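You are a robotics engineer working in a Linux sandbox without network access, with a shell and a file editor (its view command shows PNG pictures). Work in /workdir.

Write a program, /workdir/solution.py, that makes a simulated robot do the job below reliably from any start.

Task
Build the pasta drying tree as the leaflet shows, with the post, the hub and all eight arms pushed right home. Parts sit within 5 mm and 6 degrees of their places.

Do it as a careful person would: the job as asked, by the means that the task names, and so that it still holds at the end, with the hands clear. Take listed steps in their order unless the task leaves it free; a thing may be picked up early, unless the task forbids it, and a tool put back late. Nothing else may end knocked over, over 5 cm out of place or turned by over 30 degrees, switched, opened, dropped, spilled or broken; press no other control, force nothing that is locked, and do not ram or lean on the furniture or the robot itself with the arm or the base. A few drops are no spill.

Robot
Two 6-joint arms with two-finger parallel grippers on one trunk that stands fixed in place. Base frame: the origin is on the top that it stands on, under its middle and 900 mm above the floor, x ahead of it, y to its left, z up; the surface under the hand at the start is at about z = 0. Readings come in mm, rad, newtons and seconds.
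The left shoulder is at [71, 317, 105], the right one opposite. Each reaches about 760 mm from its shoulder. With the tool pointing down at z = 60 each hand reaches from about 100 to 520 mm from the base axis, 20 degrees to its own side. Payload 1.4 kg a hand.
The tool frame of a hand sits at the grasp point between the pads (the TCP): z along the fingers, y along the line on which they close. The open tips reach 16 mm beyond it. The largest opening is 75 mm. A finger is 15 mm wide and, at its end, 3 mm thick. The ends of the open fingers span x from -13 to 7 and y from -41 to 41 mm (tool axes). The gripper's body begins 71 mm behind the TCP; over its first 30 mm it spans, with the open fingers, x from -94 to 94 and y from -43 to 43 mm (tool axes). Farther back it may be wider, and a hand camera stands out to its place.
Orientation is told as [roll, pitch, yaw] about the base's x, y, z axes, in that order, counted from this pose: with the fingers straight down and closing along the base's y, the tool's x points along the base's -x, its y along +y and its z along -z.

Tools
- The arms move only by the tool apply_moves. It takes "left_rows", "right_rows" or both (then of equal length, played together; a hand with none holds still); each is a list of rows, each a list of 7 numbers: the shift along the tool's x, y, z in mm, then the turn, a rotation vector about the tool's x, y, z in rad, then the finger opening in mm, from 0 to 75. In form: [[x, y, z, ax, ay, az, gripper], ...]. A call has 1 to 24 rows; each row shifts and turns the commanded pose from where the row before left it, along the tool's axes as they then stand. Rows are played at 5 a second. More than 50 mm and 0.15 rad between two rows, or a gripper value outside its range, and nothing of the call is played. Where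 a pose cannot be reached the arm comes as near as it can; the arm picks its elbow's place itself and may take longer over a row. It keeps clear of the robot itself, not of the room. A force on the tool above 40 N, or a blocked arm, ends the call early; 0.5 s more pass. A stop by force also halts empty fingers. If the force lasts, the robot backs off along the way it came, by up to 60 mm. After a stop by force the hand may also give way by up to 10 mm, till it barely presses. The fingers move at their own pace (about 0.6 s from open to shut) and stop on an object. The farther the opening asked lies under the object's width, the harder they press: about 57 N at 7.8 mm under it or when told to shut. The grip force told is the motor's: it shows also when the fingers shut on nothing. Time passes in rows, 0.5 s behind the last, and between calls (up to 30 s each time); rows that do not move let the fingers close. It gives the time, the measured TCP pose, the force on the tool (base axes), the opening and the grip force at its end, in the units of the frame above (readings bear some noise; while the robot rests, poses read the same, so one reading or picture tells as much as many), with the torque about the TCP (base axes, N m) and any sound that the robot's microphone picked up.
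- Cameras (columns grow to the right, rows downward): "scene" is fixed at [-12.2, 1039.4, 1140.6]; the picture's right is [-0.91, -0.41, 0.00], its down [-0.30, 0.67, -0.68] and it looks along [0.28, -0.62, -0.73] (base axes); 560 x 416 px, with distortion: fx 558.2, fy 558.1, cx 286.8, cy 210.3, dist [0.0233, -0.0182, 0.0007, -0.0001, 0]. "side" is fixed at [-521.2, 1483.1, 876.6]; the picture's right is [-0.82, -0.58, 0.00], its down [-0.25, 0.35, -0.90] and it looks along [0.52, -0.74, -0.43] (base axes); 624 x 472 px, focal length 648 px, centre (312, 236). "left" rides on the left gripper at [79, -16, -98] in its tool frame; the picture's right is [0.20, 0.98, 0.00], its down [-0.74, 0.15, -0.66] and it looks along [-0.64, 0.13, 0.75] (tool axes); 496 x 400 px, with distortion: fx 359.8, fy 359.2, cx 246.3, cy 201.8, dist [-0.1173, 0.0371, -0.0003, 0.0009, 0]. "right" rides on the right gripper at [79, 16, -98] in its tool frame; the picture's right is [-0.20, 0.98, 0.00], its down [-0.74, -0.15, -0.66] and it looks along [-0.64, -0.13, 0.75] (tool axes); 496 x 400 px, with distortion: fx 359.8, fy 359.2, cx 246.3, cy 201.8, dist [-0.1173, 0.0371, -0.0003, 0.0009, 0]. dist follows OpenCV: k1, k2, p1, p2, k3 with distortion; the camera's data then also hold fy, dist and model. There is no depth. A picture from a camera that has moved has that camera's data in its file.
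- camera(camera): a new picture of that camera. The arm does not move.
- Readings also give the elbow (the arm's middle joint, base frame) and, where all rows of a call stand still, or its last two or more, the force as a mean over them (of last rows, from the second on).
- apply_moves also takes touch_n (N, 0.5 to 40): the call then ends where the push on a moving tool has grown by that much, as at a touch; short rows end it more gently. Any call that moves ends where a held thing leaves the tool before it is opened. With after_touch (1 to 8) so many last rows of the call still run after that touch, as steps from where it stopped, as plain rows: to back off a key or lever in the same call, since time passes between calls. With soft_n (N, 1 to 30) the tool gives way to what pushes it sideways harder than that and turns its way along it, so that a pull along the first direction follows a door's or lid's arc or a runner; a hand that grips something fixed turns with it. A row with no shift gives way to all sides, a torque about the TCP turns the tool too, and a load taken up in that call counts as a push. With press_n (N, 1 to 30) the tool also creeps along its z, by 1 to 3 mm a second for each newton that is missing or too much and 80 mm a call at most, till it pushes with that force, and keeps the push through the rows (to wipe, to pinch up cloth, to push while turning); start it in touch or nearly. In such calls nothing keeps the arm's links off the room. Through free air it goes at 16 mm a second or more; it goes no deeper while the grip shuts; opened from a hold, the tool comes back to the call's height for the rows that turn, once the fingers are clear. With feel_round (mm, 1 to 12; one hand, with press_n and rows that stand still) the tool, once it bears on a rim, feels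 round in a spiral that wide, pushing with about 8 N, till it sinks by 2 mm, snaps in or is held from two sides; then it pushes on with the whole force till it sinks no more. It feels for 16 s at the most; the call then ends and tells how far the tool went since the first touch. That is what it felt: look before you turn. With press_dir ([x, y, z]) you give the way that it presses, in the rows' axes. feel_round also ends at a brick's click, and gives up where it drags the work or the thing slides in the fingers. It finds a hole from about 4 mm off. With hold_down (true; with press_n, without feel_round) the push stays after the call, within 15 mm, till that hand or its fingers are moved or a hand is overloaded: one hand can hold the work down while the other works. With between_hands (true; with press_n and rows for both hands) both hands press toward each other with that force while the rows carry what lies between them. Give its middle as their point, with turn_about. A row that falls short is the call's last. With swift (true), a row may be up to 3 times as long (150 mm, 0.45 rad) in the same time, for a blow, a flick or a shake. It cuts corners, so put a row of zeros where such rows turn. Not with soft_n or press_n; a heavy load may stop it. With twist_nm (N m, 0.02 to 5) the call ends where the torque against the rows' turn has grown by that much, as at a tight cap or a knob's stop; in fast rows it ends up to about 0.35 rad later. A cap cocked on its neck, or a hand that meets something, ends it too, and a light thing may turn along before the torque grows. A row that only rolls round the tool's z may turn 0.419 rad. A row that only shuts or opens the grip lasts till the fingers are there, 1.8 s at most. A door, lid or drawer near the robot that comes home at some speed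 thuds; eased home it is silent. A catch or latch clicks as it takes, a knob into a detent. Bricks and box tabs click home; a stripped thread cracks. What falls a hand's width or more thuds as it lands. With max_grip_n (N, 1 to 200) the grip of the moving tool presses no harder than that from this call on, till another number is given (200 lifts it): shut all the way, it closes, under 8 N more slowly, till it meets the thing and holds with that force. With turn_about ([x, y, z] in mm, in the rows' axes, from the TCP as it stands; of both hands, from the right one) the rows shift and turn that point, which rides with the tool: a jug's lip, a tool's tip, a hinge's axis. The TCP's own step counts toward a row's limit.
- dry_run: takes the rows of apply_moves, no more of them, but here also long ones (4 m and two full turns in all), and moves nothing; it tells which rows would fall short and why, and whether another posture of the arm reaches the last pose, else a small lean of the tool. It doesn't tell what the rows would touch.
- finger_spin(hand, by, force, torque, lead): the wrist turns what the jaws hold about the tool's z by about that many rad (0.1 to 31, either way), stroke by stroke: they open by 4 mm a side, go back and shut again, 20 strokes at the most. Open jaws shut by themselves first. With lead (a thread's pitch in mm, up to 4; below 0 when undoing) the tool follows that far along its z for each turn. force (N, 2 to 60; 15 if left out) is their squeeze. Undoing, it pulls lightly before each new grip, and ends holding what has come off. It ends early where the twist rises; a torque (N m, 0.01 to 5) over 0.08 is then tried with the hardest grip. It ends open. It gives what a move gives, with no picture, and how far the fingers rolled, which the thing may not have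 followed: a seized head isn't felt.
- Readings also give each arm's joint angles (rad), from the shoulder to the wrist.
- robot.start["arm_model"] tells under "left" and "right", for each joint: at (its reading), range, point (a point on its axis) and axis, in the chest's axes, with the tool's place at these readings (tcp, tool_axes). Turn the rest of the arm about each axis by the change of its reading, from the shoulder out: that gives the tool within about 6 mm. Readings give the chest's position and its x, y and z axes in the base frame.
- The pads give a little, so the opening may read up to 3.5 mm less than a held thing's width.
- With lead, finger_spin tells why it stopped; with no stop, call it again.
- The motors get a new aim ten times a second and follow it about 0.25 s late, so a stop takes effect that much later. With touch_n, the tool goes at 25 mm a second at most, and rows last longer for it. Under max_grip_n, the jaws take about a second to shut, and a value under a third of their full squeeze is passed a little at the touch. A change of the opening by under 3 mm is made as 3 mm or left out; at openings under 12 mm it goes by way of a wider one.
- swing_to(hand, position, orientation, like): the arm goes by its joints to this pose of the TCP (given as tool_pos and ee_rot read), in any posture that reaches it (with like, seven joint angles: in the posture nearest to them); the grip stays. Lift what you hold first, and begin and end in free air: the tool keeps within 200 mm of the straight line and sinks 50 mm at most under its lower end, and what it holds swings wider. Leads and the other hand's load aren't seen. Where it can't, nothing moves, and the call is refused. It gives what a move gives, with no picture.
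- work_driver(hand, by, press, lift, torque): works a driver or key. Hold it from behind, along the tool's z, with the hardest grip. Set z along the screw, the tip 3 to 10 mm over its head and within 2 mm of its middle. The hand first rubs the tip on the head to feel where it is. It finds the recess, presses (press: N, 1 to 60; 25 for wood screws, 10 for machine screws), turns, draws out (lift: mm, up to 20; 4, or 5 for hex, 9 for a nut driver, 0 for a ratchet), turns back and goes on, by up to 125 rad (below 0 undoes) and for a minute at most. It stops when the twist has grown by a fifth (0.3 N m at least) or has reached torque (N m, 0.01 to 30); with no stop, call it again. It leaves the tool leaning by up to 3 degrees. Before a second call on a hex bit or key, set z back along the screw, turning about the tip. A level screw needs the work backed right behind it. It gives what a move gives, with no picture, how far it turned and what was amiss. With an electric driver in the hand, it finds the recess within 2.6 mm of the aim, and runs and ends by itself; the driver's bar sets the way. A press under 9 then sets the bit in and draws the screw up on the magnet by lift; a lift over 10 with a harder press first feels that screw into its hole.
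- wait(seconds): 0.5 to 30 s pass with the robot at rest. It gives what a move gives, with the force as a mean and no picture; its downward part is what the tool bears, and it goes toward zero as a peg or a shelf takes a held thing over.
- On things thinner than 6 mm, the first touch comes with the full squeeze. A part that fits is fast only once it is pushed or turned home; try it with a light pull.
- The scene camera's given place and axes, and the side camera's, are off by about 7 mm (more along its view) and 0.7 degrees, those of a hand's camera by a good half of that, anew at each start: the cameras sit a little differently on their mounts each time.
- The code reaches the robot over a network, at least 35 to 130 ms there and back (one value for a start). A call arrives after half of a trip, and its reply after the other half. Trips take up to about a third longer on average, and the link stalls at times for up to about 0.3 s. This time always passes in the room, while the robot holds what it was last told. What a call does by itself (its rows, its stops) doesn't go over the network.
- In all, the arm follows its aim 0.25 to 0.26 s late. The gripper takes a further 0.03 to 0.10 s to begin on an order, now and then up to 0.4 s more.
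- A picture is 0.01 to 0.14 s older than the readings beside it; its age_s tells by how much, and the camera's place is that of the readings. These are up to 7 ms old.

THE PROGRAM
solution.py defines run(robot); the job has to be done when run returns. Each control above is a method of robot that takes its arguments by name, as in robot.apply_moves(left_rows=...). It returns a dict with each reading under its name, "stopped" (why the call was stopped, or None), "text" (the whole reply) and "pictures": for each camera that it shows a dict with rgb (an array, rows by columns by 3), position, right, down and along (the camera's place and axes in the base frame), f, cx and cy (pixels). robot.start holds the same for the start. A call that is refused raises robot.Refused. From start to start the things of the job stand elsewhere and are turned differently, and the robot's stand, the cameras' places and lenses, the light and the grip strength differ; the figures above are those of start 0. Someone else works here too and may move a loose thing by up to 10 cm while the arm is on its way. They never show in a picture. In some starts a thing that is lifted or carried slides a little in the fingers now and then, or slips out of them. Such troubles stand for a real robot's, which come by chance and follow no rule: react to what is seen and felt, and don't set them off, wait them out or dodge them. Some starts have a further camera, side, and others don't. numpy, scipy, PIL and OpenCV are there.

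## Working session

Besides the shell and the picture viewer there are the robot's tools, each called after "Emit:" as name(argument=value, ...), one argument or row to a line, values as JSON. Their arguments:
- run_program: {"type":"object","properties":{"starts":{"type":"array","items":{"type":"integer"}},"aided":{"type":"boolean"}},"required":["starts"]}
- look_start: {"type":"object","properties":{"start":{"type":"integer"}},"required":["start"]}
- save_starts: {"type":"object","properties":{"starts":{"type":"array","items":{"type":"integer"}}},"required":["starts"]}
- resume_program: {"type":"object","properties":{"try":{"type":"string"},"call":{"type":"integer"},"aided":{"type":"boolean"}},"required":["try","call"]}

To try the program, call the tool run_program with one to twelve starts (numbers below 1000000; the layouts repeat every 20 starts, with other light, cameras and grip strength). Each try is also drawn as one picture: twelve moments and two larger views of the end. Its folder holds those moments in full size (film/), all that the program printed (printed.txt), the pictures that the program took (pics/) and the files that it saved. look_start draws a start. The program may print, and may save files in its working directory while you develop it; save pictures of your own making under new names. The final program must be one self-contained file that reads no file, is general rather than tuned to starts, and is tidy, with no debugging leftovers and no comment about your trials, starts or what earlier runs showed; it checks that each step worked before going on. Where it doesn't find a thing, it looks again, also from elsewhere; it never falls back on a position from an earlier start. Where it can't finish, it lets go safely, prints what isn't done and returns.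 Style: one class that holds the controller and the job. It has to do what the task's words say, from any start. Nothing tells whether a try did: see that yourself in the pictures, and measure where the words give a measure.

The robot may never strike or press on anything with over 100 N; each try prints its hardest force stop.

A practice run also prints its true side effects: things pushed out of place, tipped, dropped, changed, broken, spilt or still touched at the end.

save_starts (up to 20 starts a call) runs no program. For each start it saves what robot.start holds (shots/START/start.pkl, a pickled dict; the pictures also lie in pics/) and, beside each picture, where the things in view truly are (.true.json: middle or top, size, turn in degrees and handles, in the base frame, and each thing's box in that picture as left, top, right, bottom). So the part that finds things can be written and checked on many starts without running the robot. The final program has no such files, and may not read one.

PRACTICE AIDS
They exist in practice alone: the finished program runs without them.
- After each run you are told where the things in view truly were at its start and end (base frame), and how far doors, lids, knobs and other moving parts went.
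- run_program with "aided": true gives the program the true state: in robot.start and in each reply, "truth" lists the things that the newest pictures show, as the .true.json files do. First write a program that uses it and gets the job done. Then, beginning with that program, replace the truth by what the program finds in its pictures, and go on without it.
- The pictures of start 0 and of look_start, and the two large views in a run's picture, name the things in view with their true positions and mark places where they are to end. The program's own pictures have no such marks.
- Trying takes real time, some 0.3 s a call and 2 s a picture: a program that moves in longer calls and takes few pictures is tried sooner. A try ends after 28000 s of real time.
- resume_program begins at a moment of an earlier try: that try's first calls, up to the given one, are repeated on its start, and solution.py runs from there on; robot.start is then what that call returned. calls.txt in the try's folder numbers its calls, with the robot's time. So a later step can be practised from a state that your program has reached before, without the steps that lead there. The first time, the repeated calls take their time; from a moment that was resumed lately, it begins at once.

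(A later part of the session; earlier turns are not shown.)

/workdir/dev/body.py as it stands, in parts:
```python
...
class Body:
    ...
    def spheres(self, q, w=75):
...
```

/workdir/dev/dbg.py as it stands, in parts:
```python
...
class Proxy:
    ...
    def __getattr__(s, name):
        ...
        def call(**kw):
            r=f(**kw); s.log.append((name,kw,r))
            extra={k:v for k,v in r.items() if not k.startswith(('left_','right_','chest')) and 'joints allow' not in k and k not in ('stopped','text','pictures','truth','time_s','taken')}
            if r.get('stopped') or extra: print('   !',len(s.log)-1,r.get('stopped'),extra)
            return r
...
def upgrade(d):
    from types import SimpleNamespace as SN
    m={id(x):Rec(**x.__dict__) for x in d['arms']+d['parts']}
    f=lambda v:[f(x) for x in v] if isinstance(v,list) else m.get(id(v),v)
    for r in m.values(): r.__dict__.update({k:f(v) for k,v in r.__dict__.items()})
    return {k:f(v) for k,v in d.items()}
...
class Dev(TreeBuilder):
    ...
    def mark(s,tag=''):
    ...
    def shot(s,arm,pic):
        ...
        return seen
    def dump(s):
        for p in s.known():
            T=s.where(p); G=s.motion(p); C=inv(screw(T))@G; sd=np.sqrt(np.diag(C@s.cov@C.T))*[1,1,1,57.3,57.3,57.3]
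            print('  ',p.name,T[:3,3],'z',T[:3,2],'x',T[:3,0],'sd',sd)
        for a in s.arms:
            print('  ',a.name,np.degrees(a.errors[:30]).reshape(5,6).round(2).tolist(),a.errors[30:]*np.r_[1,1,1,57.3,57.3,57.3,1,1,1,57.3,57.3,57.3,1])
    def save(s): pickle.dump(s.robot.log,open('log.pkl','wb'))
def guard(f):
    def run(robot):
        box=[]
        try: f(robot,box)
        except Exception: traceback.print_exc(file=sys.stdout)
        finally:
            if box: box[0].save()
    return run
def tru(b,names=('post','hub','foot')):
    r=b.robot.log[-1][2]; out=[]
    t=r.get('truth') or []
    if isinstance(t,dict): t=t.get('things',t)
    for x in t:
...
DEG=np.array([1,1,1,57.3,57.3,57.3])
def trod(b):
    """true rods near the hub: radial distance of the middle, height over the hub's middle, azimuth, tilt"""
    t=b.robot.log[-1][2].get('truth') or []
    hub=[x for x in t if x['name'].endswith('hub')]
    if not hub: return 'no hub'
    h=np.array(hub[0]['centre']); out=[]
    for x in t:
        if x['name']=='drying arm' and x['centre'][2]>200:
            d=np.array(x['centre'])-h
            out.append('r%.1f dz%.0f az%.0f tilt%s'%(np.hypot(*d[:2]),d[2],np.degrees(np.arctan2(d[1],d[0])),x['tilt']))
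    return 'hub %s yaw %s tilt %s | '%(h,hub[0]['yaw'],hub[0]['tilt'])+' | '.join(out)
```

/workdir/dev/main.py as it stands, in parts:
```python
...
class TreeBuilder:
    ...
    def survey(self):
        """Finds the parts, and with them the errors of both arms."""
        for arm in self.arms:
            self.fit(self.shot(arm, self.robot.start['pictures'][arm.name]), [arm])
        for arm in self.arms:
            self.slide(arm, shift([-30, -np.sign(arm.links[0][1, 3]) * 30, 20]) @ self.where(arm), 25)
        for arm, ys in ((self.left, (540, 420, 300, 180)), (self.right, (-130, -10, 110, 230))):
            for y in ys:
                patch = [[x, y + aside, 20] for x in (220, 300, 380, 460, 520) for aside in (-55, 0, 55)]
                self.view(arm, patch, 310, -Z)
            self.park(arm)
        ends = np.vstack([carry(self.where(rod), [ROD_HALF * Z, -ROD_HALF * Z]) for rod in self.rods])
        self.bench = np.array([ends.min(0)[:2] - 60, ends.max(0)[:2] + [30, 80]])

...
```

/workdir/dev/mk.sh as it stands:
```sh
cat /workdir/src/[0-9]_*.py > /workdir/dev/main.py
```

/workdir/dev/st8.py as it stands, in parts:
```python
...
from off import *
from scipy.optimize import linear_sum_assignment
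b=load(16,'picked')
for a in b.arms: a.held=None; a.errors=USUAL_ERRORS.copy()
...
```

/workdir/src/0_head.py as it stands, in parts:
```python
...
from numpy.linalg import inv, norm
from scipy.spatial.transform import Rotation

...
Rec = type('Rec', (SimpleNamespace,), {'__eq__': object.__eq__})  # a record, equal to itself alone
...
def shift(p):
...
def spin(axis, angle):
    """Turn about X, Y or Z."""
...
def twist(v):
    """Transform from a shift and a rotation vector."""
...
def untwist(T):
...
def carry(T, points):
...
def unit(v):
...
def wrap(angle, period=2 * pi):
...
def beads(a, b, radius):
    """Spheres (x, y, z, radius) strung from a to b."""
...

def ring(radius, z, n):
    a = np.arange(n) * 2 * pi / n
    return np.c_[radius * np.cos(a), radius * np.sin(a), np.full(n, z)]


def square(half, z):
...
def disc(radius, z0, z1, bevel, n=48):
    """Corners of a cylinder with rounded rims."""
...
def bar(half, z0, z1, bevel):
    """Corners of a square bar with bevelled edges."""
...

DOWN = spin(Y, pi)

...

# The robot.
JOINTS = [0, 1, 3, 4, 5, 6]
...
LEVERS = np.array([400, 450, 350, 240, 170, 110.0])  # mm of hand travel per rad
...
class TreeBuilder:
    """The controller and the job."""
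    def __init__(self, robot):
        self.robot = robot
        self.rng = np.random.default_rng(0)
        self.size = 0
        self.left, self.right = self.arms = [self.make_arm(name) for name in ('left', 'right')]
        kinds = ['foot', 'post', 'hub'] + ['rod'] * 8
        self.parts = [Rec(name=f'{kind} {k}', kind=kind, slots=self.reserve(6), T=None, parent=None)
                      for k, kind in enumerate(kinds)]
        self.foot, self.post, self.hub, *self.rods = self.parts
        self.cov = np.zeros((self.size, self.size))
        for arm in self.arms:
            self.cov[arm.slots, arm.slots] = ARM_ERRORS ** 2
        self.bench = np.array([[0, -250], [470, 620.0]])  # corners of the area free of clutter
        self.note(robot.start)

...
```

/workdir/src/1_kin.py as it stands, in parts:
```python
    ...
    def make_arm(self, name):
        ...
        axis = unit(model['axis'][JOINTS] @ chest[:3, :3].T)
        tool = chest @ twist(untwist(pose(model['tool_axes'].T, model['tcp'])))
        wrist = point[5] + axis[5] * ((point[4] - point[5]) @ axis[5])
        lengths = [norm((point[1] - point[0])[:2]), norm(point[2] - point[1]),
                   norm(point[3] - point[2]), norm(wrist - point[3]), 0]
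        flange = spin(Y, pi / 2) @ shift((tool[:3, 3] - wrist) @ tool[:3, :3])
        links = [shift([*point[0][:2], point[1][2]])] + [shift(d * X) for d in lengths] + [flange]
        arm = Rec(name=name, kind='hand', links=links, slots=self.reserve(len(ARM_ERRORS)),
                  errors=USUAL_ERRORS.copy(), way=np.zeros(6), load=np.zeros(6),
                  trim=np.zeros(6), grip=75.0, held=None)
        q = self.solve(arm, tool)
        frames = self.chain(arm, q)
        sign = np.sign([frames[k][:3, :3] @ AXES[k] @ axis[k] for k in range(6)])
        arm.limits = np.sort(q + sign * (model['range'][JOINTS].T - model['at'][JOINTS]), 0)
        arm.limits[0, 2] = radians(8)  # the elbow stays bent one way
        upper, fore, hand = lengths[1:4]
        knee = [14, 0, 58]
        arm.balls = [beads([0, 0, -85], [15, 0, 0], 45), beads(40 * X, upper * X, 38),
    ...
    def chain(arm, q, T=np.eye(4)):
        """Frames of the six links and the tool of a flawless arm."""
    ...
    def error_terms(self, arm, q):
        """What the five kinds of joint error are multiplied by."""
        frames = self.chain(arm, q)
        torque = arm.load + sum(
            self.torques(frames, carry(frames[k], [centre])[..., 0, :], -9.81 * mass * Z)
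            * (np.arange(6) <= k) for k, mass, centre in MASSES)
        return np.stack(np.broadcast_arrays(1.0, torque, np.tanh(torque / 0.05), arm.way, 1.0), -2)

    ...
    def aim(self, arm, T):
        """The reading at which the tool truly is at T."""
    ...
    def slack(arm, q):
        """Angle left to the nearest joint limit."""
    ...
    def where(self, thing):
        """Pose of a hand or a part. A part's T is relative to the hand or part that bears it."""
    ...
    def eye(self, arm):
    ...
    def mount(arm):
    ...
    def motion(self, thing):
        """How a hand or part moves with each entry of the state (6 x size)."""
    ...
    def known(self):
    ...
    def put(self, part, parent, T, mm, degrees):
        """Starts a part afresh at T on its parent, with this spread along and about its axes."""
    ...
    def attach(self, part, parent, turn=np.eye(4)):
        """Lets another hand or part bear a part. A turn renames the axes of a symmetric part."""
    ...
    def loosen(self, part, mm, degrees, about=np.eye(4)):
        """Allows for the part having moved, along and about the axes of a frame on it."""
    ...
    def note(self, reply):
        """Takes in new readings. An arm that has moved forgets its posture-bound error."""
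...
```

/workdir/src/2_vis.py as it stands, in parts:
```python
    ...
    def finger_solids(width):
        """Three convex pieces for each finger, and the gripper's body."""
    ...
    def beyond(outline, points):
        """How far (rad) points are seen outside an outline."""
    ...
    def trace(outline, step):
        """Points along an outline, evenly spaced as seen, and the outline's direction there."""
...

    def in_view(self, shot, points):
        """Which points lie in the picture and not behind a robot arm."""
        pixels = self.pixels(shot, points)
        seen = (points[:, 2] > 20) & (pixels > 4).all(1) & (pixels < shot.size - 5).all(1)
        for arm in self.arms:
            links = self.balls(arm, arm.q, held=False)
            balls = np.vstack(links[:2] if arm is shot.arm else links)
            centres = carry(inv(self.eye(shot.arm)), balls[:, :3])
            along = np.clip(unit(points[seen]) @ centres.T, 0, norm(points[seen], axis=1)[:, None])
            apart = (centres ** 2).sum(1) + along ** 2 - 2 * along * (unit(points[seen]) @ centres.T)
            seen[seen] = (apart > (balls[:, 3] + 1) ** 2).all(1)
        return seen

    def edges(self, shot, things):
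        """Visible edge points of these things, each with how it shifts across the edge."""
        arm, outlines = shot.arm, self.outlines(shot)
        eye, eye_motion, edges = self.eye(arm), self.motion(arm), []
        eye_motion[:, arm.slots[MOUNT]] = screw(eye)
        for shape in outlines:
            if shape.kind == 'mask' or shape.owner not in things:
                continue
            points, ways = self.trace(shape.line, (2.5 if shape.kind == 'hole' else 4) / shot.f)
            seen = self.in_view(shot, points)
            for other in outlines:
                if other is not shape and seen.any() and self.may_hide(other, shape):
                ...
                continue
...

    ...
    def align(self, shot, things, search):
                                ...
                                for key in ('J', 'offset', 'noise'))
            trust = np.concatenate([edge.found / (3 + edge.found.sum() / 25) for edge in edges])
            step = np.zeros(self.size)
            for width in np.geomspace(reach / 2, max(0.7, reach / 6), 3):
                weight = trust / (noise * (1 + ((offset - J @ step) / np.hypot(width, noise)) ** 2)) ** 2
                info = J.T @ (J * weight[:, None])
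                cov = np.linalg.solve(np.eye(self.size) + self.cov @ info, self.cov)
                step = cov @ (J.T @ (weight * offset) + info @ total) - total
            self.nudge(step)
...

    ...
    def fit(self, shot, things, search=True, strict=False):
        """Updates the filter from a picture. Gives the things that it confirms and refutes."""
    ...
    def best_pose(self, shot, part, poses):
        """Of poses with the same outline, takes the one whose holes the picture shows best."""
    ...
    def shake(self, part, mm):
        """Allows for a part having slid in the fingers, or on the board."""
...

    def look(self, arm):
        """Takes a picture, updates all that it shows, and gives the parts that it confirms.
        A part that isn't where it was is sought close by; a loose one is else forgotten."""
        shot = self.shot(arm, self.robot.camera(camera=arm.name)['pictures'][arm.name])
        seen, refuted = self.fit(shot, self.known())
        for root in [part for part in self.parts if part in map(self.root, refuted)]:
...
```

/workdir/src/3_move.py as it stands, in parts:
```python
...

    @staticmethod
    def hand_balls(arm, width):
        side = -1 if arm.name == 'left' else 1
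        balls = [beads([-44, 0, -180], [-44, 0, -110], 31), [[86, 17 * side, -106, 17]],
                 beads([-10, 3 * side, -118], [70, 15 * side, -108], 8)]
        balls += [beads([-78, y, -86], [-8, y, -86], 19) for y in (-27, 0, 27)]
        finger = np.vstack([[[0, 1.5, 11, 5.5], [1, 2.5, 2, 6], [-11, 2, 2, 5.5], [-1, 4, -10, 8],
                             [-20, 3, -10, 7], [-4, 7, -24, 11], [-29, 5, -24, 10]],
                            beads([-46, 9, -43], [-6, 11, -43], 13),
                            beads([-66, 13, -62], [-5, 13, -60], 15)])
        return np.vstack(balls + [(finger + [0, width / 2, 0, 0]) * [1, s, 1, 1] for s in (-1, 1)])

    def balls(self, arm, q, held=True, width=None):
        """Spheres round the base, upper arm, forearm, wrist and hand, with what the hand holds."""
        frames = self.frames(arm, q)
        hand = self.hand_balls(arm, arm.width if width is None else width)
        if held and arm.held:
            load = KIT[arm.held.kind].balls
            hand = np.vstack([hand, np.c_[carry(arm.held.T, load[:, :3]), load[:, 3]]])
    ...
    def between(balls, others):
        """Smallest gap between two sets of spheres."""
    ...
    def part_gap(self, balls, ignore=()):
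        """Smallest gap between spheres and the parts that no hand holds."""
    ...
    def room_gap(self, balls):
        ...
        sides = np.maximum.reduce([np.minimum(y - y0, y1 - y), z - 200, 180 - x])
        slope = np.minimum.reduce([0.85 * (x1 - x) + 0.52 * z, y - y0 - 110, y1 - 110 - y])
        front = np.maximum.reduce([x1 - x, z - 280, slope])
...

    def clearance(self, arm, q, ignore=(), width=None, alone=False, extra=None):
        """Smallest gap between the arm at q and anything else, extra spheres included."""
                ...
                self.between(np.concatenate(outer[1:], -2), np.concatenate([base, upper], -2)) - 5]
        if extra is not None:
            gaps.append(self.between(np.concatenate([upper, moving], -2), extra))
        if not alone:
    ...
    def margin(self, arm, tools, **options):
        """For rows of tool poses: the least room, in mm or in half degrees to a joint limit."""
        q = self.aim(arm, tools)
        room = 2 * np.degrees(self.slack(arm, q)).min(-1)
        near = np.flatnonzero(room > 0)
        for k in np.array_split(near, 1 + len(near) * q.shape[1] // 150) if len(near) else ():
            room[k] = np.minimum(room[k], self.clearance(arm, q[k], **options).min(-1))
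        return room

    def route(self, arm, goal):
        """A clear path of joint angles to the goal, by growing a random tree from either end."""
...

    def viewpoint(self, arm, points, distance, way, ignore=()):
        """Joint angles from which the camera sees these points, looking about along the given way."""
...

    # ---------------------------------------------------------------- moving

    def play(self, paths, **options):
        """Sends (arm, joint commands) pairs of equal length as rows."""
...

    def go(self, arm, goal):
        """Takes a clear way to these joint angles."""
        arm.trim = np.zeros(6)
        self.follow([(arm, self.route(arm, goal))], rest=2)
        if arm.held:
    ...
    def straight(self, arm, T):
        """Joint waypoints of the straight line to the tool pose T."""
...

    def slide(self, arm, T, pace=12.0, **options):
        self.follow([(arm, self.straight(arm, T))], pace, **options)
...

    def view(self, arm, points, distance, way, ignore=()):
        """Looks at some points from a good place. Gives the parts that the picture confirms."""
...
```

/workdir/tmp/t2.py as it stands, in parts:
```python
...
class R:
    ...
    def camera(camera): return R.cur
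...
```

```bash
cd /workdir; export OMP_NUM_THREADS=1; cp -r src src_old1; python - <<'E'
import re
def sub(s,a,b,n=1):
    assert s.count(a)>=1,(a,s.count(a))
    return s.replace(a,b)
# ---------------- head
s=open('src/0_head.py').read()
s=sub(s,s[:s.index('from types')],'''"""Builds the pasta drying tree: post into foot, hub onto post, a cross of arms, then four more.

The robot's readings are some degrees off, so one Kalman filter holds the errors of both robot
arms and the poses of all parts, and fits the parts' outlines to every hand-camera picture. One
hand puts a part in while the other hand's camera watches it. The tree's arms are called rods
here. Lengths are in mm, angles in rad.
"""
''')
s=sub(s,"from scipy.spatial","from scipy.optimize import linear_sum_assignment\nfrom scipy.spatial")
s=sub(s,'''def ring(radius''','''def carry_balls(T, balls):
    radii = np.broadcast_to(balls[:, 3:], T.shape[:-2] + (len(balls), 1))
    return np.concatenate([carry(T, balls[:, :3]), radii], -1)


def ring(radius''')
a=s.index("DOWN = spin(Y, pi)"); b=s.index("# The robot.")
s=s[:a]+'''def bar_grips(depth, alongs):
    """Tool poses on a bar that lies with its x up."""
    along, pitch, flip = np.reshape(np.meshgrid(alongs, np.arange(-45, 46, 7.5), (0, pi)), (3, -1))
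    return shift(depth * X + np.outer(along, Z)) @ spin(Y, -pi / 2 - radians(pitch)) @ spin(Z, flip)


def knob_grips():
    heading, pitch = radians(np.reshape(np.meshgrid(np.arange(0, 45, 7.5), (45, 50, 55, 60)), (2, -1)))
    return shift(53 * Z) @ spin(Z, heading) @ spin(Y, pi - pitch)


DOWN = spin(Y, pi)

# The kit. Each part goes into its seat along its own -z, by its depth, with the point lead ahead.
BOARD = 8.0
FOOT_HEIGHT = 26.0
SHOULDER, TENON = 110.0, 20.0
HUB_RADIUS, HUB_HEIGHT, HOLE_LEVEL, HOLE_DEPTH = 40.0, 34.0, 18.4, 22.0
KNOB_LEVEL = 51.0
ROD_HALF = 85.0
HOLE_FRAMES = (spin(Z, np.arange(8) * pi / 4) @ shift([HUB_RADIUS, 0, HOLE_LEVEL])
               @ spin(Y, radians(82)))
RACK_RAILS = np.vstack([beads([-6, -30, z], [-6, 30, z], 4) for z in (-55, 55)])  # about a rod on it
KIT = {
    'foot': Rec(solids=[('wood', disc(80, 0, FOOT_HEIGHT, 2, 96))],
                holes=[(shift(FOOT_HEIGHT * Z), square(8.3, -0.6))],
                hull=[(80, 0, FOOT_HEIGHT)], balls=np.c_[ring(66, 13, 24), np.full(24, 14)]),
    'post': Rec(solids=[('wood', bar(12, -SHOULDER, SHOULDER, 1.1)),
                        ('wood', bar(8.2, SHOULDER, SHOULDER + TENON, 0.8)),
                        ('wood', bar(8.2, -SHOULDER - TENON, -SHOULDER, 0.8))],
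                holes=[], hull=[(15, -130, 130)], balls=beads(-117 * Z, 117 * Z, 15),
                grips=bar_grips(6.5, (-30, -15, 0, 15, 30)), width=24, opening=55,
                lead=-SHOULDER - TENON, depth=TENON, push=3.0),
    'hub': Rec(solids=[('wood', disc(HUB_RADIUS, 0, HUB_HEIGHT, 2.2)),
                       ('red', np.vstack([ring(11, 42, 32), disc(15, 44, 60, 2.8, 32)])),
                       ('mask', disc(11, HUB_HEIGHT, 43, 0, 12))],
               holes=[(T, ring(6.25, -1.8, 16)) for T in HOLE_FRAMES] + [(DOWN, square(8.3, -0.6))],
               hull=[(HUB_RADIUS, 0, HUB_HEIGHT), (15, HUB_HEIGHT, 60)],
               balls=np.c_[ring(24, 17, 8), np.full(8, 19)],
               grips=knob_grips(), width=30, opening=55, lead=0, depth=TENON, push=3.0),
    'rod': Rec(solids=[('wood', disc(6, -ROD_HALF, ROD_HALF, 1.5, 24))],
               holes=[], hull=[(6, -ROD_HALF, ROD_HALF)], balls=beads(-80 * Z, 80 * Z, 7),
               grips=bar_grips(5, (-12, 0, 12, 24, 36)), width=12, opening=42,
               lead=-ROD_HALF, depth=HOLE_DEPTH, push=1.5),
}

'''+s[b:]
s=sub(s,'''        self.cov = np.zeros((self.size, self.size))
''','''        self.places, self.job = self.make_places(), None
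        self.cov = np.zeros((self.size, self.size))
''')
open('src/0_head.py','w').write(s)
# ---------------- vis
s=open('src/2_vis.py').read()
s=sub(s,'''            trust = np.concatenate([edge.found / (3 + edge.found.sum() / 25) for edge in edges])
''','''            trust = np.concatenate([edge.found / (3 + edge.found.sum() / 25) for edge in edges])
            member = np.repeat(np.eye(len(edges)), [len(edge.J) for edge in edges], 0)
''')
s=sub(s,'''                info = J.T @ (J * weight[:, None])
''','''                # Each outline may also seem a third of a pixel too fat or thin as a whole.
                shared = member * weight[:, None]
                gain = J.T * weight - (J.T @ shared / (shared.sum(0) + 9)) @ shared.T
                info = gain @ J
''')
s=sub(s,"step = cov @ (J.T @ (weight * offset) + info @ total) - total","step = cov @ (gain @ offset + info @ total) - total")
open('src/2_vis.py','w').write(s)
# ---------------- move
s=open('src/3_move.py').read()
a=s.index("    def balls(self"); b=s.index("    @staticmethod\n    def between")
s=s[:a]+'''    def balls(self, arm, q, width=None):
        """Spheres round the base, upper arm, forearm, wrist and hand. The hand is as it is now,
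        with what it holds, or else empty and open by this width."""
        frames = self.frames(arm, q)
        hand = self.hand_balls(arm, arm.width if width is None else width)
        if arm.held and width is None:
            hand = np.vstack([hand, carry_balls(arm.held.T, KIT[arm.held.kind].balls)])
        return [carry_balls(T, balls) for T, balls in zip(frames[:4] + frames[6:], arm.balls + [hand])]

'''+s[b:]
s=sub(s,"y - y0 - 110, y1 - 110 - y]","y - y0 - 150, y1 - 150 - y]")
s=sub(s,'''        if extra is not None:
            gaps''','''        if len(extra):
            gaps''')
s=sub(s,"alone=False, extra=None)","alone=False, extra=())")
s=sub(s,'''        q = self.aim(arm, tools)
        room = 2 * np.degrees(self.slack(arm, q)).min(-1)
''','''        q = self.aim(arm, tools.reshape(-1, *tools.shape[-3:]))
        room = 2 * np.degrees(self.slack(arm, q)).min(-1)
''')
s=sub(s,'''**options).min(-1))
        return room
''','''**options).min(-1))
        return room.reshape(tools.shape[:-3])
''')
a=s.index("    def viewpoint(self"); b=s.index("    # ---------------------------------------------------------------- moving")
s=s[:a]+'''    def viewpoint(self, arm, points, distance, dislike, extra):
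        """Joint angles from which the camera sees these points, along a line of sight that the
        function dislike rates low."""
        point = np.mean(points, 0)
        heading = np.arctan2(*(point - arm.links[0][:3, 3])[1::-1])
        yaw, pitch, roll, column, row, far = self.rng.uniform(
            [-1.9, -0.3, -2.2, -0.2, -0.4, 0.85], [1.9, 2.0, 2.2, 0.2, -0.05, 1.2], (16000, 6)).T
        eyes = spin(Z, heading + yaw) @ spin(Y, -pitch) @ DOWN @ spin(Z, roll) @ self.mount(arm)
        rays = np.einsum('nij,nj->ni', eyes[:, :3, :3], unit(np.c_[column, row, np.ones(len(row))]))
        eyes[:, :3, 3] = point - distance * far[:, None] * rays
        q = self.aim(arm, eyes @ inv(self.mount(arm)))
        q, eyes, rays = (a[self.slack(arm, q) > 0.08] for a in (q, eyes, rays))
        seen = carry(inv(eyes), points).reshape(-1, 3)
        hidden = (abs(seen[:, :2]) > seen[:, 2:] * [0.66, 0.52]).any(1)
        for solid in self.finger_solids(arm.width):
            hidden |= self.beyond(self.hull(carry(inv(self.mount(arm)), solid)), seen) < 0.03
        hidden = hidden.reshape(len(q), len(points))
        cost = dislike(rays) + norm((q - arm.q) * LEVERS, axis=1) / 3000
        order, other = np.argsort(cost + 2 * hidden.mean(1)), self.other(arm)
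        screens = np.vstack(self.balls(other, other.q, other.width))
        clear = []
        for k in range(0, len(order), 100):
            batch = order[k:k + 100]
            clear += list(batch[self.clearance(arm, q[batch], extra=extra) > 22])
            if len(clear) > 40:
                break
        for k in clear:
            hidden[k] |= self.screened(eyes[k, :3, 3], points, screens)
        return q[min(clear, key=lambda k: cost[k] + 2 * hidden[k].mean())] if clear else None

'''+s[b:]
a=s.index("    def view(self")
s=s[:a]+'''    def view(self, arm, points, distance, dislike, extra=()):
        """Looks at some points from a good place. Gives the parts that the picture confirms."""
        if arm.grip < 70:
            self.fingers(arm, 75)
        q = self.viewpoint(arm, np.asarray(points, float), distance, dislike, extra)
        if q is None:
            return []
        self.go(arm, q)
        return self.look(arm)

    def park(self, arm):
        goal = radians([70 * np.sign(arm.links[0][1, 3]), -120, 105, 75, 0, 0])
        if norm(arm.goal - goal) > 0.01:
            self.go(arm, goal)

'''
# single-arm motion
a=s.index("    def play(self"); b=s.index("    def go(self")
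s=s[:a]+'''    def play(self, arm, path):
        """Sends joint commands as rows."""
        for k in range(0, len(path), 24):
            tools = self.chain(arm, np.vstack([arm.sent, path[k:k + 24]]))[6]
            steps = untwist(inv(tools[:-1]) @ tools[1:])
            rows = np.c_[steps, np.full(len(steps), arm.grip)].tolist()
            reply = self.robot.apply_moves(**{arm.name + '_rows': rows})
            arm.sent = path[k:k + 24][-1]
            self.note(reply)
            if reply['stopped'] or any('out of reach' in key for key in reply):
                arm.sent, arm.goal, arm.trim = arm.q, arm.q, np.zeros(6)
                raise RuntimeError(f"the move was stopped: {reply['stopped'] or 'out of reach'}")

    def follow(self, arm, waypoints, pace, rest=1):
        """Moves through joint waypoints at about pace mm a row."""
        arm.goal = waypoints[-1]
        nodes = np.vstack([arm.sent, np.clip(waypoints + arm.trim, *arm.limits + [[0.004], [-0.004]])])
        fine = np.vstack([nodes[:1]] + [np.linspace(a, b, 21)[1:] for a, b in zip(nodes, nodes[1:])])
        tools = self.chain(arm, fine)[6]
        steps = untwist(inv(tools[:-1]) @ tools[1:])
        length = np.cumsum(np.maximum(norm(steps[:, :3], axis=1), 230 * norm(steps[:, 3:], axis=1)) + 1e-6)
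        count = int(length[-1] / pace) + 1
        at = np.r_[np.arange(1, count + 1) / count, np.ones(rest)] * length[-1]
        self.play(arm, np.array([np.interp(at, np.r_[0, length], column) for column in fine.T]).T)

'''+s[b:]
s=sub(s,"self.follow([(arm, self.route(arm, goal))], rest=2)","self.follow(arm, np.array(self.route(arm, goal)), 28, rest=2)")
a=s.index("    def slide(self"); b=s.index("    def view(self")
s=s[:a]+'''    def slide(self, arm, T, pace=12.0):
        self.follow(arm, self.straight(arm, T), pace)

    def servo(self, arm, T, gain=0.6):
        """A short, slow move. Friction leaves the joints off their goals, so a share of the last
        miss is added to the commands."""
        arm.trim = arm.trim + gain * (arm.goal - arm.q)
        self.slide(arm, T, 4)

    def fingers(self, arm, opening):
        arm.grip = float(opening)
        self.play(arm, np.tile(arm.sent, (4, 1)))

'''+s[b:]
open('src/3_move.py','w').write(s)
s=open('src/2_vis.py').read()
a=s.index("    def in_view(self"); b=s.index("    def edges(self")
s=s[:a]+'''    @staticmethod
    def screened(eye, points, balls):
        """Which points are hidden from the eye by spheres."""
        points, centres = points - eye, balls[:, :3] - eye
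        ahead = unit(points) @ centres.T
        along = np.clip(ahead, 0, norm(points, axis=1)[:, None])
        return ((centres ** 2).sum(1) + along ** 2 - 2 * along * ahead < (balls[:, 3] + 1) ** 2).any(1)

    def in_view(self, shot, points):
        """Which points lie in the picture and not behind a robot arm."""
        pixels = self.pixels(shot, points)
        seen = (points[:, 2] > 20) & (pixels > 4).all(1) & (pixels < shot.size - 5).all(1)
        arm, other = shot.arm, self.other(shot.arm)
        balls = np.vstack(self.balls(arm, arm.q)[:2] + self.balls(other, other.q, other.width))
        seen[seen] = ~self.screened(0, points[seen], carry_balls(inv(self.eye(arm)), balls))
        return seen

'''+s[b:]
open('src/2_vis.py','w').write(s)
s=open('src/1_kin.py').read()
s=sub(s,"way=np.zeros(6), load=np.zeros(6),\n                  trim=np.zeros(6), grip=75.0, held=None)","way=np.zeros(6), trim=np.zeros(6), grip=75.0, held=None)")
s=sub(s,"torque = arm.load + sum(","torque = sum(")
open('src/1_kin.py','w').write(s)
E
cat > src/4_job.py <<'E'
    # ---------------------------------------------------------------- finding the parts

    def scan(self, arm, ys, xs=(220, 300, 380, 460, 520)):
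        """Looks down on strips of the bench, as long as some part is missing."""
        for y in ys:
            if len(self.known()) < len(self.parts):
                patch = [[x, y + aside, 20] for x in xs for aside in (-55, 0, 55)]
                self.view(arm, patch, 310, lambda rays: np.arccos(-rays[:, 2]))
        self.park(arm)

    def survey(self):
        """Finds the parts, and with them the errors of both arms."""
        for arm in self.arms:
            self.fit(self.shot(arm, self.robot.start['pictures'][arm.name]), [arm])
        for arm in self.arms:
            self.slide(arm, shift([-30, -np.sign(arm.links[0][1, 3]) * 30, 20]) @ self.where(arm), 25)
        self.scan(self.left, (540, 420, 300, 180))
        self.scan(self.right, (230, 110, -10, -130))
        self.search()
        if all(rod.T is not None for rod in self.rods):
            ends = np.vstack([carry(self.where(rod), [ROD_HALF * Z, -ROD_HALF * Z]) for rod in self.rods])
            self.bench = np.array([ends.min(0)[:2] - 115, ends.max(0)[:2] + [30, 115]])

    def search(self):
        """Goes over the bench again for missing parts, from other places each time."""
        for xs in ((300, 400, 500), (180, 280, 380)):
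            aside = self.rng.uniform(-50, 50)
            self.scan(self.left, np.arange(600, 150, -110) + aside, xs)
            self.scan(self.right, np.arange(-170, 280, 110) + aside, xs)

    # ---------------------------------------------------------------- choosing what comes next

    def make_places(self):
        """Where parts belong, with the leaflet's step. A place has several seats that look the
        same. The hub's holes don't tell how its socket is turned, so it has a row for each case."""
        turns = spin(Z, np.arange(8) * pi / 4)
        places = [('post', self.foot, 2, turns[None, ::2] @ shift((FOOT_HEIGHT + SHOULDER) * Z)),
                  ('hub', self.post, 3, np.array([turns[::2], turns[1::2]]) @ shift(SHOULDER * Z))]
        rolls = shift((ROD_HALF - HOLE_DEPTH) * Z) @ spin(Z, radians([np.arange(60, 301, 12)]))
        places += [('rod', self.hub, 4 + k % 2, T @ rolls) for k, T in enumerate(HOLE_FRAMES)]
        return [Rec(kind=kind, base=base, step=step, seats=seats, part=None)
                for kind, base, step, seats in places]

    def turns(self, part):
        """Renamings of a loose part's axes that leave it looking the same. Bars get their x up."""
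        if part is self.hub:
            return spin(Z, np.arange(8) * pi / 4)
        up = self.where(part)[2]
        roll = np.arctan2(up[1], up[0])
        return spin(Z, roll - wrap(roll, pi / 2) * (part is self.post)) @ spin(X, np.array([0, pi]))

    def rods_by(self, step, but=None):
        """Spheres round the rods that will be in the hub by the end of a step."""
        seats = [place.seats[0, 0] for place in self.places[2:] if place.step <= step and place is not but]
        return carry_balls(self.where(self.hub) @ np.reshape(seats, (-1, 4, 4)), KIT['rod'].balls).reshape(-1, 4)

    def grasp_pose(self, part, grips):
        """Tool poses for grips on a loose part, raised where the fingertips would touch the ground."""
        tools = self.where(part) @ grips
        ground = min(BOARD, self.where(part)[2, 3] - 6) + 1.5
        tips = carry(tools, square(1, 16) * [6.5, KIT[part.kind].opening / 2, 1])[..., 2].min(-1)
        return shift((ground - tips).clip(0)[..., None] * Z) @ tools

    def pick_room(self, arm, part, step):
        """Room for taking a loose part up, for each of its turns and grips."""
        kit, turns = KIT[part.kind], self.turns(part)
        tools = self.grasp_pose(part, turns[:, None] @ kit.grips)
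        loose = [other for other in self.known() if other.parent is None and other.kind == 'rod']
        room = self.margin(arm, np.stack([tools, tools @ shift(-70 * Z), shift(60 * Z) @ tools], -3),
                           ignore=loose + [part], width=kit.opening, alone=True, extra=self.rods_by(step))
        hands = carry_balls(tools, self.hand_balls(arm, kit.opening))
        close = self.part_gap(hands, [part])
        if part.kind == 'rod' and self.where(part)[2, 3] > BOARD + 11:
            close = np.minimum(close, self.between(hands, carry_balls(self.where(part) @ turns[0], RACK_RAILS)))
        return np.minimum(room, 15 * close)

    def seat_room(self, arm, place, seats, grips):
        """Room for putting a part in and letting go, for these seats and grips."""
        kit, seats = KIT[place.kind], self.where(place.base) @ seats
        tools = seats @ grips
        stops = [tools, seats @ shift((kit.depth + 14) * Z) @ grips, tools @ shift(-35 * Z)]
        return self.margin(arm, np.stack(stops, -3), width=kit.width + 22, alone=True,
                           ignore=[place.base] * (place.kind == 'hub'), extra=self.rods_by(place.step, place))

    def choose(self):
        """The next job in the leaflet's order. All rods are matched with holes, arms and grips at
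        once, so that the tightest of these jobs has as much room as can be."""
        first = min((place for place in self.places if not place.part), key=lambda place: place.step)
        places = [place for place in self.places if place.kind == first.kind and not place.part]
        if first.base.T is None or sum(part.T is None for part in self.parts if part.kind == first.kind):
            self.search()
        parts = [part for part in self.known() if part.kind == first.kind and part.parent is None]
        if first.base.T is None or not parts:
            raise RuntimeError(f'the {first.kind if first.base.T is not None else first.base.kind} is not to be seen')
        grips = KIT[first.kind].grips
        picks = {step: np.array([[self.pick_room(arm, part, step) for arm in self.arms] for part in parts])
                 for step in {place.step for place in places}}
        rooms = []
        for place in places:
            seats = np.array([self.seat_room(arm, place, place.seats, grips[:, None, None]) for arm in self.arms])
            pick, seat = picks[place.step], seats.max(3).min(2)[:, None]
            rooms.append(np.minimum(pick, seat) + 0.1 * np.minimum(pick + seat, 60))
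        best = np.max(rooms, (2, 3, 4))
        pairs = [(i, k) for i, k in zip(*linear_sum_assignment(np.exp(-best.clip(-50) / 5)))
                 if places[i].step == first.step] or [(places.index(first), best[places.index(first)].argmax())]
        i, k = min(pairs, key=lambda pair: norm((self.where(parts[pair[1]]) - self.where(self.foot))[:3, 3]))
        if best[i, k] <= 0:
            raise RuntimeError(f'no hand can bring the {first.kind} to its place')
        side, turn, grip = np.unravel_index(rooms[i][k].argmax(), rooms[i][k].shape)
        self.attach(parts[k], None, self.turns(parts[k])[turn])
        self.tell('job', parts[k].name, self.where(parts[k])[:3, 3], 'place', self.places.index(places[i]), self.arms[side].name, grips[grip][:3, 3], grips[grip][:3, 2], grips[grip][2, 0], best[i, k])
        return Rec(part=parts[k], place=places[i], arm=self.arms[side], grip=grips[grip],
                   origin=self.where(parts[k]), seat=None)

    def tell(self, *words):
        pass

    # ---------------------------------------------------------------- picking

    def pick(self, job):
        """Takes the job's part up, looking twice on the way down that it still lies there."""
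        arm, part, kit = job.arm, job.part, KIT[job.part.kind]
        self.park(self.other(arm))
        self.fingers(arm, kit.opening)
        self.go(arm, self.aim(arm, self.grasp_pose(part, job.grip) @ shift(-70 * Z)))
        for back in (28, 4):
            self.look(arm)
            if part.T is None or norm((self.where(part) - job.origin)[:3, 3]) > 20:
                raise RuntimeError(f'the {part.kind} has been moved')
            self.slide(arm, self.grasp_pose(part, job.grip) @ shift(-back * Z), 10)
        self.servo(arm, self.grasp_pose(part, job.grip))
        self.take(job)
        self.slide(arm, shift(60 * Z) @ self.where(arm))
        self.shake(part, 1)
        self.look(arm)

    def take(self, job):
        """Shuts the fingers, which bring the part into their middle plane."""
        arm, part = job.arm, job.part
        self.fingers(arm, 0)
        if abs(arm.width - KIT[part.kind].width + 1) > 3:
            self.fingers(arm, KIT[part.kind].opening)
            self.slide(arm, self.where(arm) @ shift(-50 * Z))
            raise RuntimeError(f'the fingers missed the {part.kind}')
        slip = untwist(inv(self.where(arm)) @ self.where(part) @ job.grip) * [1, 0, 1, 0, 1, 0]
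        self.put(part, arm, twist(slip) @ inv(job.grip), 0, 0)
        self.loosen(part, [2, 0.25, 2], [0.6, 2, 0.6], about=job.grip)
        arm.held = part

    # ---------------------------------------------------------------- putting in

    def seat_pose(self, job):
        return self.where(job.place.base) @ job.seat

    def tool_for(self, job, out, seat=None):
        """The tool pose that holds the job's part this far out of its seat."""
        return (self.seat_pose(job) if seat is None else seat) @ shift(out * Z) @ inv(job.part.T)

    def miss(self, part, place):
        """How far the part's leading point is beside and out of where it belongs."""
        lead = [KIT[part.kind].lead * Z]
        return (carry(inv(self.where(place.base) @ place.seats[0, 0]) @ self.where(part), lead) - lead)[0]

    def doubt(self, part, base):
        """Covariance of the part's leading point against the base."""
        G = self.motion(part) - self.motion(base)
        J = G[:3] + np.cross(G[3:].T, carry(self.where(part), [KIT[part.kind].lead * Z])).T
        return J @ self.cov @ J.T

    def rattle(self, mm):
        """Allows for the tree having moved on the board and in its loose joints."""
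        self.shake(self.foot, mm / 2)
        for part in (self.post, self.hub):
            if part.parent in self.parts:
                self.loosen(part, np.array([0.2, 0.2, 0.1]) * mm, np.array([0.25, 0.25, 0.6]) * mm,
                            shift(KIT[part.kind].lead * Z))

    def hover(self, job, out):
        """Carries the part to the roomiest of its seats, stopping this far out."""
        seats = job.place.seats[0]
        room = self.seat_room(job.arm, job.place, seats, inv(job.part.T))
        self.tell('   seat room', room.max())
        if room.max() <= 0:
            self.set_down(job)
            raise RuntimeError(f'the {job.part.kind} sits badly in the fingers')
        job.seat = seats[room.argmax()]
        self.park(self.other(job.arm))
        self.go(job.arm, self.aim(job.arm, self.tool_for(job, out)))

    def watch(self, job, dislike):
        """Has the free hand look at the part and its base, keeping out of the other hand's way."""
        part, base = self.where(job.part), self.where(job.place.base)
        if job.part is self.post:
            points = [carry(part, np.outer([-130, -60, 60, 130], Z)), carry(base, ring(80, FOOT_HEIGHT, 6))]
        elif job.part is self.hub:
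            points = [carry(part, ring(HUB_RADIUS, 0, 6)), carry(base, np.outer([40, 90, 130], Z))]
        else:
            points = [carry(part, np.outer([-80, -55, 55, 85, 88], Z)), carry(base, ring(HUB_RADIUS, 17, 5))]
        way = [self.tool_for(job, 0), self.tool_for(job, 0) @ shift(-35 * Z), self.tool_for(job, 30)]
        extra = np.concatenate(self.balls(job.arm, self.aim(job.arm, np.array(way)))[2:], 1).reshape(-1, 4)
        distance = {'post': 310, 'hub': 190, 'rod': 235}[job.part.kind]
        return self.view(self.other(job.arm), np.vstack(points), distance, dislike, extra)

    def find_socket(self, job):
        """Looks under the held hub to learn how its square socket is turned."""
        observer = self.other(job.arm)
        for _ in range(4):
            if self.hub in self.watch(job, lambda rays: 3 * abs(rays[:, 2] - 0.62)):
                lead = self.best_pose(self.snap(observer), self.hub, self.hub.T @ spin(Z, np.array([0, pi / 4])))
                self.tell('   socket', lead)
                if lead > 0.012:
                    return
        raise RuntimeError("the hub's socket is not to be seen")

    def sight(self, job):
        """Looks from two or more sides, till the part's place against its base is well known."""
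        part, base, used, good = job.part, job.place.base, [np.zeros(3)], 0
        low, high = {'post': (-0.8, -0.4), 'hub': (-0.05, 0.5), 'rod': (-1, 0.6)}[part.kind]

        def dislike(rays):
            C = self.doubt(part, base)
            return (np.einsum('ni,ij,nj->n', rays, C, rays) / np.trace(C)
                    + 0.6 * (rays @ self.where(part)[:3, 2]) ** 2 + ((rays @ np.transpose(used)) ** 6).sum(1)
                    + 4 * abs(rays[:, 2] - rays[:, 2].clip(low, high)))

        for k in range(6):
            seen = self.watch(job, dislike)
            if base.T is None:
                raise RuntimeError(f'the {base.kind} has been moved')
            used.append(unit(self.seat_pose(job)[:3, 3] - self.eye(self.other(job.arm))[:3, 3]))
            good += part in seen and base in seen
            if k == 0:
                self.look(job.arm)
            spread = np.sqrt(np.linalg.eigvalsh(self.doubt(part, base)).max())
            self.tell('   sight', used[-1], good, round(spread, 2), self.miss(part, job.place))
            if good >= 2 and spread < 0.5 + 0.1 * k:
                return
        raise RuntimeError(f'the {part.kind} and its place are not seen well enough')

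    def approach(self, job, out, tolerance):
        """Brings the part onto its way in, this far out of its seat."""
        for _ in range(7):
            self.servo(job.arm, self.tool_for(job, out))
            if norm(self.miss(job.part, job.place)[:2]) < tolerance:
                break

    def enter(self, job):
        """Slides the part in, step by step, and tells whether it went right home."""
        arm, part, kit, seat = job.arm, job.part, KIT[job.part.kind], self.seat_pose(job)
        for stops in ((kit.depth - 1, kit.depth - 6), (9, 2, -kit.push), (-2 * kit.push,)):
            for out in stops:
                self.servo(arm, self.tool_for(job, out, seat), 0.4)
            self.rattle(1.5)
            self.shake(part, 0.5)
            self.look(self.other(arm))
            lag = self.miss(part, job.place)[2] - max(out, 0)
            self.tell('   enter', out, self.miss(part, job.place), (self.seat_pose(job) - seat)[:3, 3])
            if lag > 3.5:
                return False
            if out < 0 and lag < 0.8:
                return True
        return lag < 1.5

    def insert(self, job):
        """Puts the held part into its place. If it meets the rim, backs out and looks anew."""
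        arm, part, depth = job.arm, job.part, KIT[job.part.kind].depth
        if part is self.hub:
            self.hover(job, depth + 35)
            self.find_socket(job)
        self.hover(job, depth + 22)
        self.rattle(1)
        for _ in range(3):
            self.shake(part, 1.5)
            self.sight(job)
            self.approach(job, depth + 8, 1.5)
            self.shake(part, 0.5)
            self.look(self.other(arm))
            self.look(arm)
            self.approach(job, depth + 3.5, 0.7)
            self.tell('   ready', self.miss(part, job.place))
            if self.enter(job):
                return
            self.slide(arm, self.where(part) @ shift(20 * Z) @ inv(part.T), 4)
            self.rattle(4)
        raise RuntimeError(f'the {part.kind} does not go in')

    def draw_foot(self, job):
        """Slides the foot a little, by its post, toward where both hands reach all round it."""
        way = np.r_[[355, 150] - self.where(self.foot)[:2, 3], 0]
        for length in np.arange(min(norm(way), 38), 15, -8):
            step = shift(length * unit(way))
            rim = carry_balls(step @ self.where(self.foot), KIT['foot'].balls)
            room = self.margin(job.arm, step @ self.where(job.arm)[None], width=55, ignore=[self.foot])
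            if self.part_gap(rim, [self.foot]) > 10 and room > 5:
                self.slide(job.arm, step @ self.tool_for(job, 0), 3)
                self.foot.T = step @ self.foot.T
                self.shake(self.foot, 3)
                self.shake(self.post, 1.5)
                self.look(self.other(job.arm))
                self.approach(job, -1, 1.5)
                return

    def let_go(self, job):
        """Leaves the part in its seat, draws the hand back and sees that it stays home."""
        arm, part, place, kit = job.arm, job.part, job.place, KIT[job.part.kind]
        self.fingers(arm, kit.width + 22)
        arm.held, place.part, self.job = None, part, None
        if part.kind == 'rod':
            lead = shift((kit.lead + 10) * Z)
            self.put(part, place.base, place.seats[0, 10] @ lead @ spin(Y, radians(-2.5)) @ inv(lead), 0, 0)
            self.loosen(part, [0.3, 0.3, 2], [1.2, 1.2, 0], lead)
        else:
            self.put(part, place.base, job.seat, [0.3, 0.3, 1.5], 0.3)
        self.rattle(1.5)
        self.slide(arm, self.where(arm) @ shift(-35 * Z), 6)
        seen = self.look(self.other(arm)) + self.look(arm)
        self.tell('   left', part in seen, self.miss(part, place), np.degrees(untwist(inv(place.seats[0, 10 * (part.kind == 'rod')]) @ part.T)[3:]))

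    def set_down(self, job):
        """Lays the held part back where it was taken from."""
        arm, part = job.arm, job.part
        self.park(self.other(arm))
        self.go(arm, self.aim(arm, shift(50 * Z) @ job.origin @ inv(part.T)))
        self.look(arm)
        self.slide(arm, shift(8 * Z) @ job.origin @ inv(part.T), 8)
        self.servo(arm, shift(Z) @ job.origin @ inv(part.T))
        self.fingers(arm, KIT[part.kind].opening)
        arm.held = self.job = None
        self.put(part, None, job.origin, 3, 3)
        self.slide(arm, self.where(arm) @ shift(-60 * Z))
        self.look(arm)

    # ---------------------------------------------------------------- the whole job

    def advance(self):
        """Brings one more part into its place."""
        job = self.job = self.job or self.choose()
        if not job.arm.held:
            self.pick(job)
        self.insert(job)
        if job.part is self.post:
            self.draw_foot(job)
        self.let_go(job)

    def recover(self):
        """After a setback: forgets a part that has left the fingers."""
        self.note(self.robot.wait(seconds=1))
        for arm in self.arms:
            if arm.held and arm.width < KIT[arm.held.kind].width - 5:
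                arm.held.T = arm.held.parent = arm.held = None
                self.fingers(arm, 75)
        if self.job and not self.job.arm.held:
            self.job = None

    def build(self):
        self.survey()
        setbacks = 0
        while not all(place.part for place in self.places) and setbacks < 12:
            try:
                self.advance()
            except (RuntimeError, self.robot.Refused) as trouble:
                print(f'Setback: {trouble}.')
                setbacks += 1
                self.recover()
        for arm in self.arms:
            self.park(arm)


def run(robot):
    TreeBuilder(robot).build()
E
python - <<'E'
s=open('/workdir/src/2_vis.py').read()
s=s.replace('''    def look(self, arm):''','''    def snap(self, arm):
        return self.shot(arm, self.robot.camera(camera=arm.name)['pictures'][arm.name])

    def look(self, arm):''').replace('''        shot = self.shot(arm, self.robot.camera(camera=arm.name)['pictures'][arm.name])
        seen,''','''        shot = self.snap(arm)
        seen,''')
open('/workdir/src/2_vis.py','w').write(s)
s=open('/workdir/dev/dbg.py').read()
s=s.replace('''    def dump(s):''','''    def tell(s,*w):
        print(*w)
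        if w[0].strip() in ('left','enter','ready') and s.truth(): print('        ',s.truth())
    def truth(s):
        for n,k,r in s.robot.log[::-1]:
            if n=='camera': return trod(s,r) if r.get('truth') else None
    def advance(s):
        s.mark('job'); super().advance()
    def dump(s):''').replace('''def trod(b):''','''def trod(b,r=None):''').replace("""    t=b.robot.log[-1][2].get('truth') or []
    hub=""","""    t=(r or b.robot.log[-1][2]).get('truth') or []
    hub=""")
s=s.replace("    if not hub: return 'no hub'","    if not hub or hub[0]['centre'][2]<200: return [(x['name'].split()[-1],x['centre'],x['yaw'],x['tilt']) for x in t if x['name'][-4:] in ('post','foot')]")
s=s.replace('''def guard(f):
    def run(robot):
        box=[]
        try: f(robot,box)
        except Exception: traceback.print_exc(file=sys.stdout)
        finally:
            if box: box[0].save()
''','''def guard(f):
    def run(robot):
        box=[]; out=sys.stdout; sys.stdout=open('out.txt','w',buffering=1); t=time.time()
        try: f(robot,box)
        except Exception: traceback.print_exc(file=sys.stdout)
        finally:
            if box: box[0].save()
            sys.stdout.close(); sys.stdout=out
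            L=open('out.txt').read().splitlines()
            print('\\n'.join([l[:150] for l in L if l.startswith(('Set','Not','Trace')) or 'Error' in l][:14]+['real %.0f s, cpu %.0f s'%(time.time()-t,time.process_time())]))
''')
open('/workdir/dev/dbg.py','w').write(s)
E
sh dev/mk.sh; python -c "
import sys; sys.path.insert(0,'dev'); import dbg"
cat > solution.py <<'E'
import sys; sys.path.insert(0,'/workdir/dev')
from dbg import *
@guard
def run(robot,box):
    b=Dev(robot); box.append(b); b.build()
E
```

```text
(no output)
```

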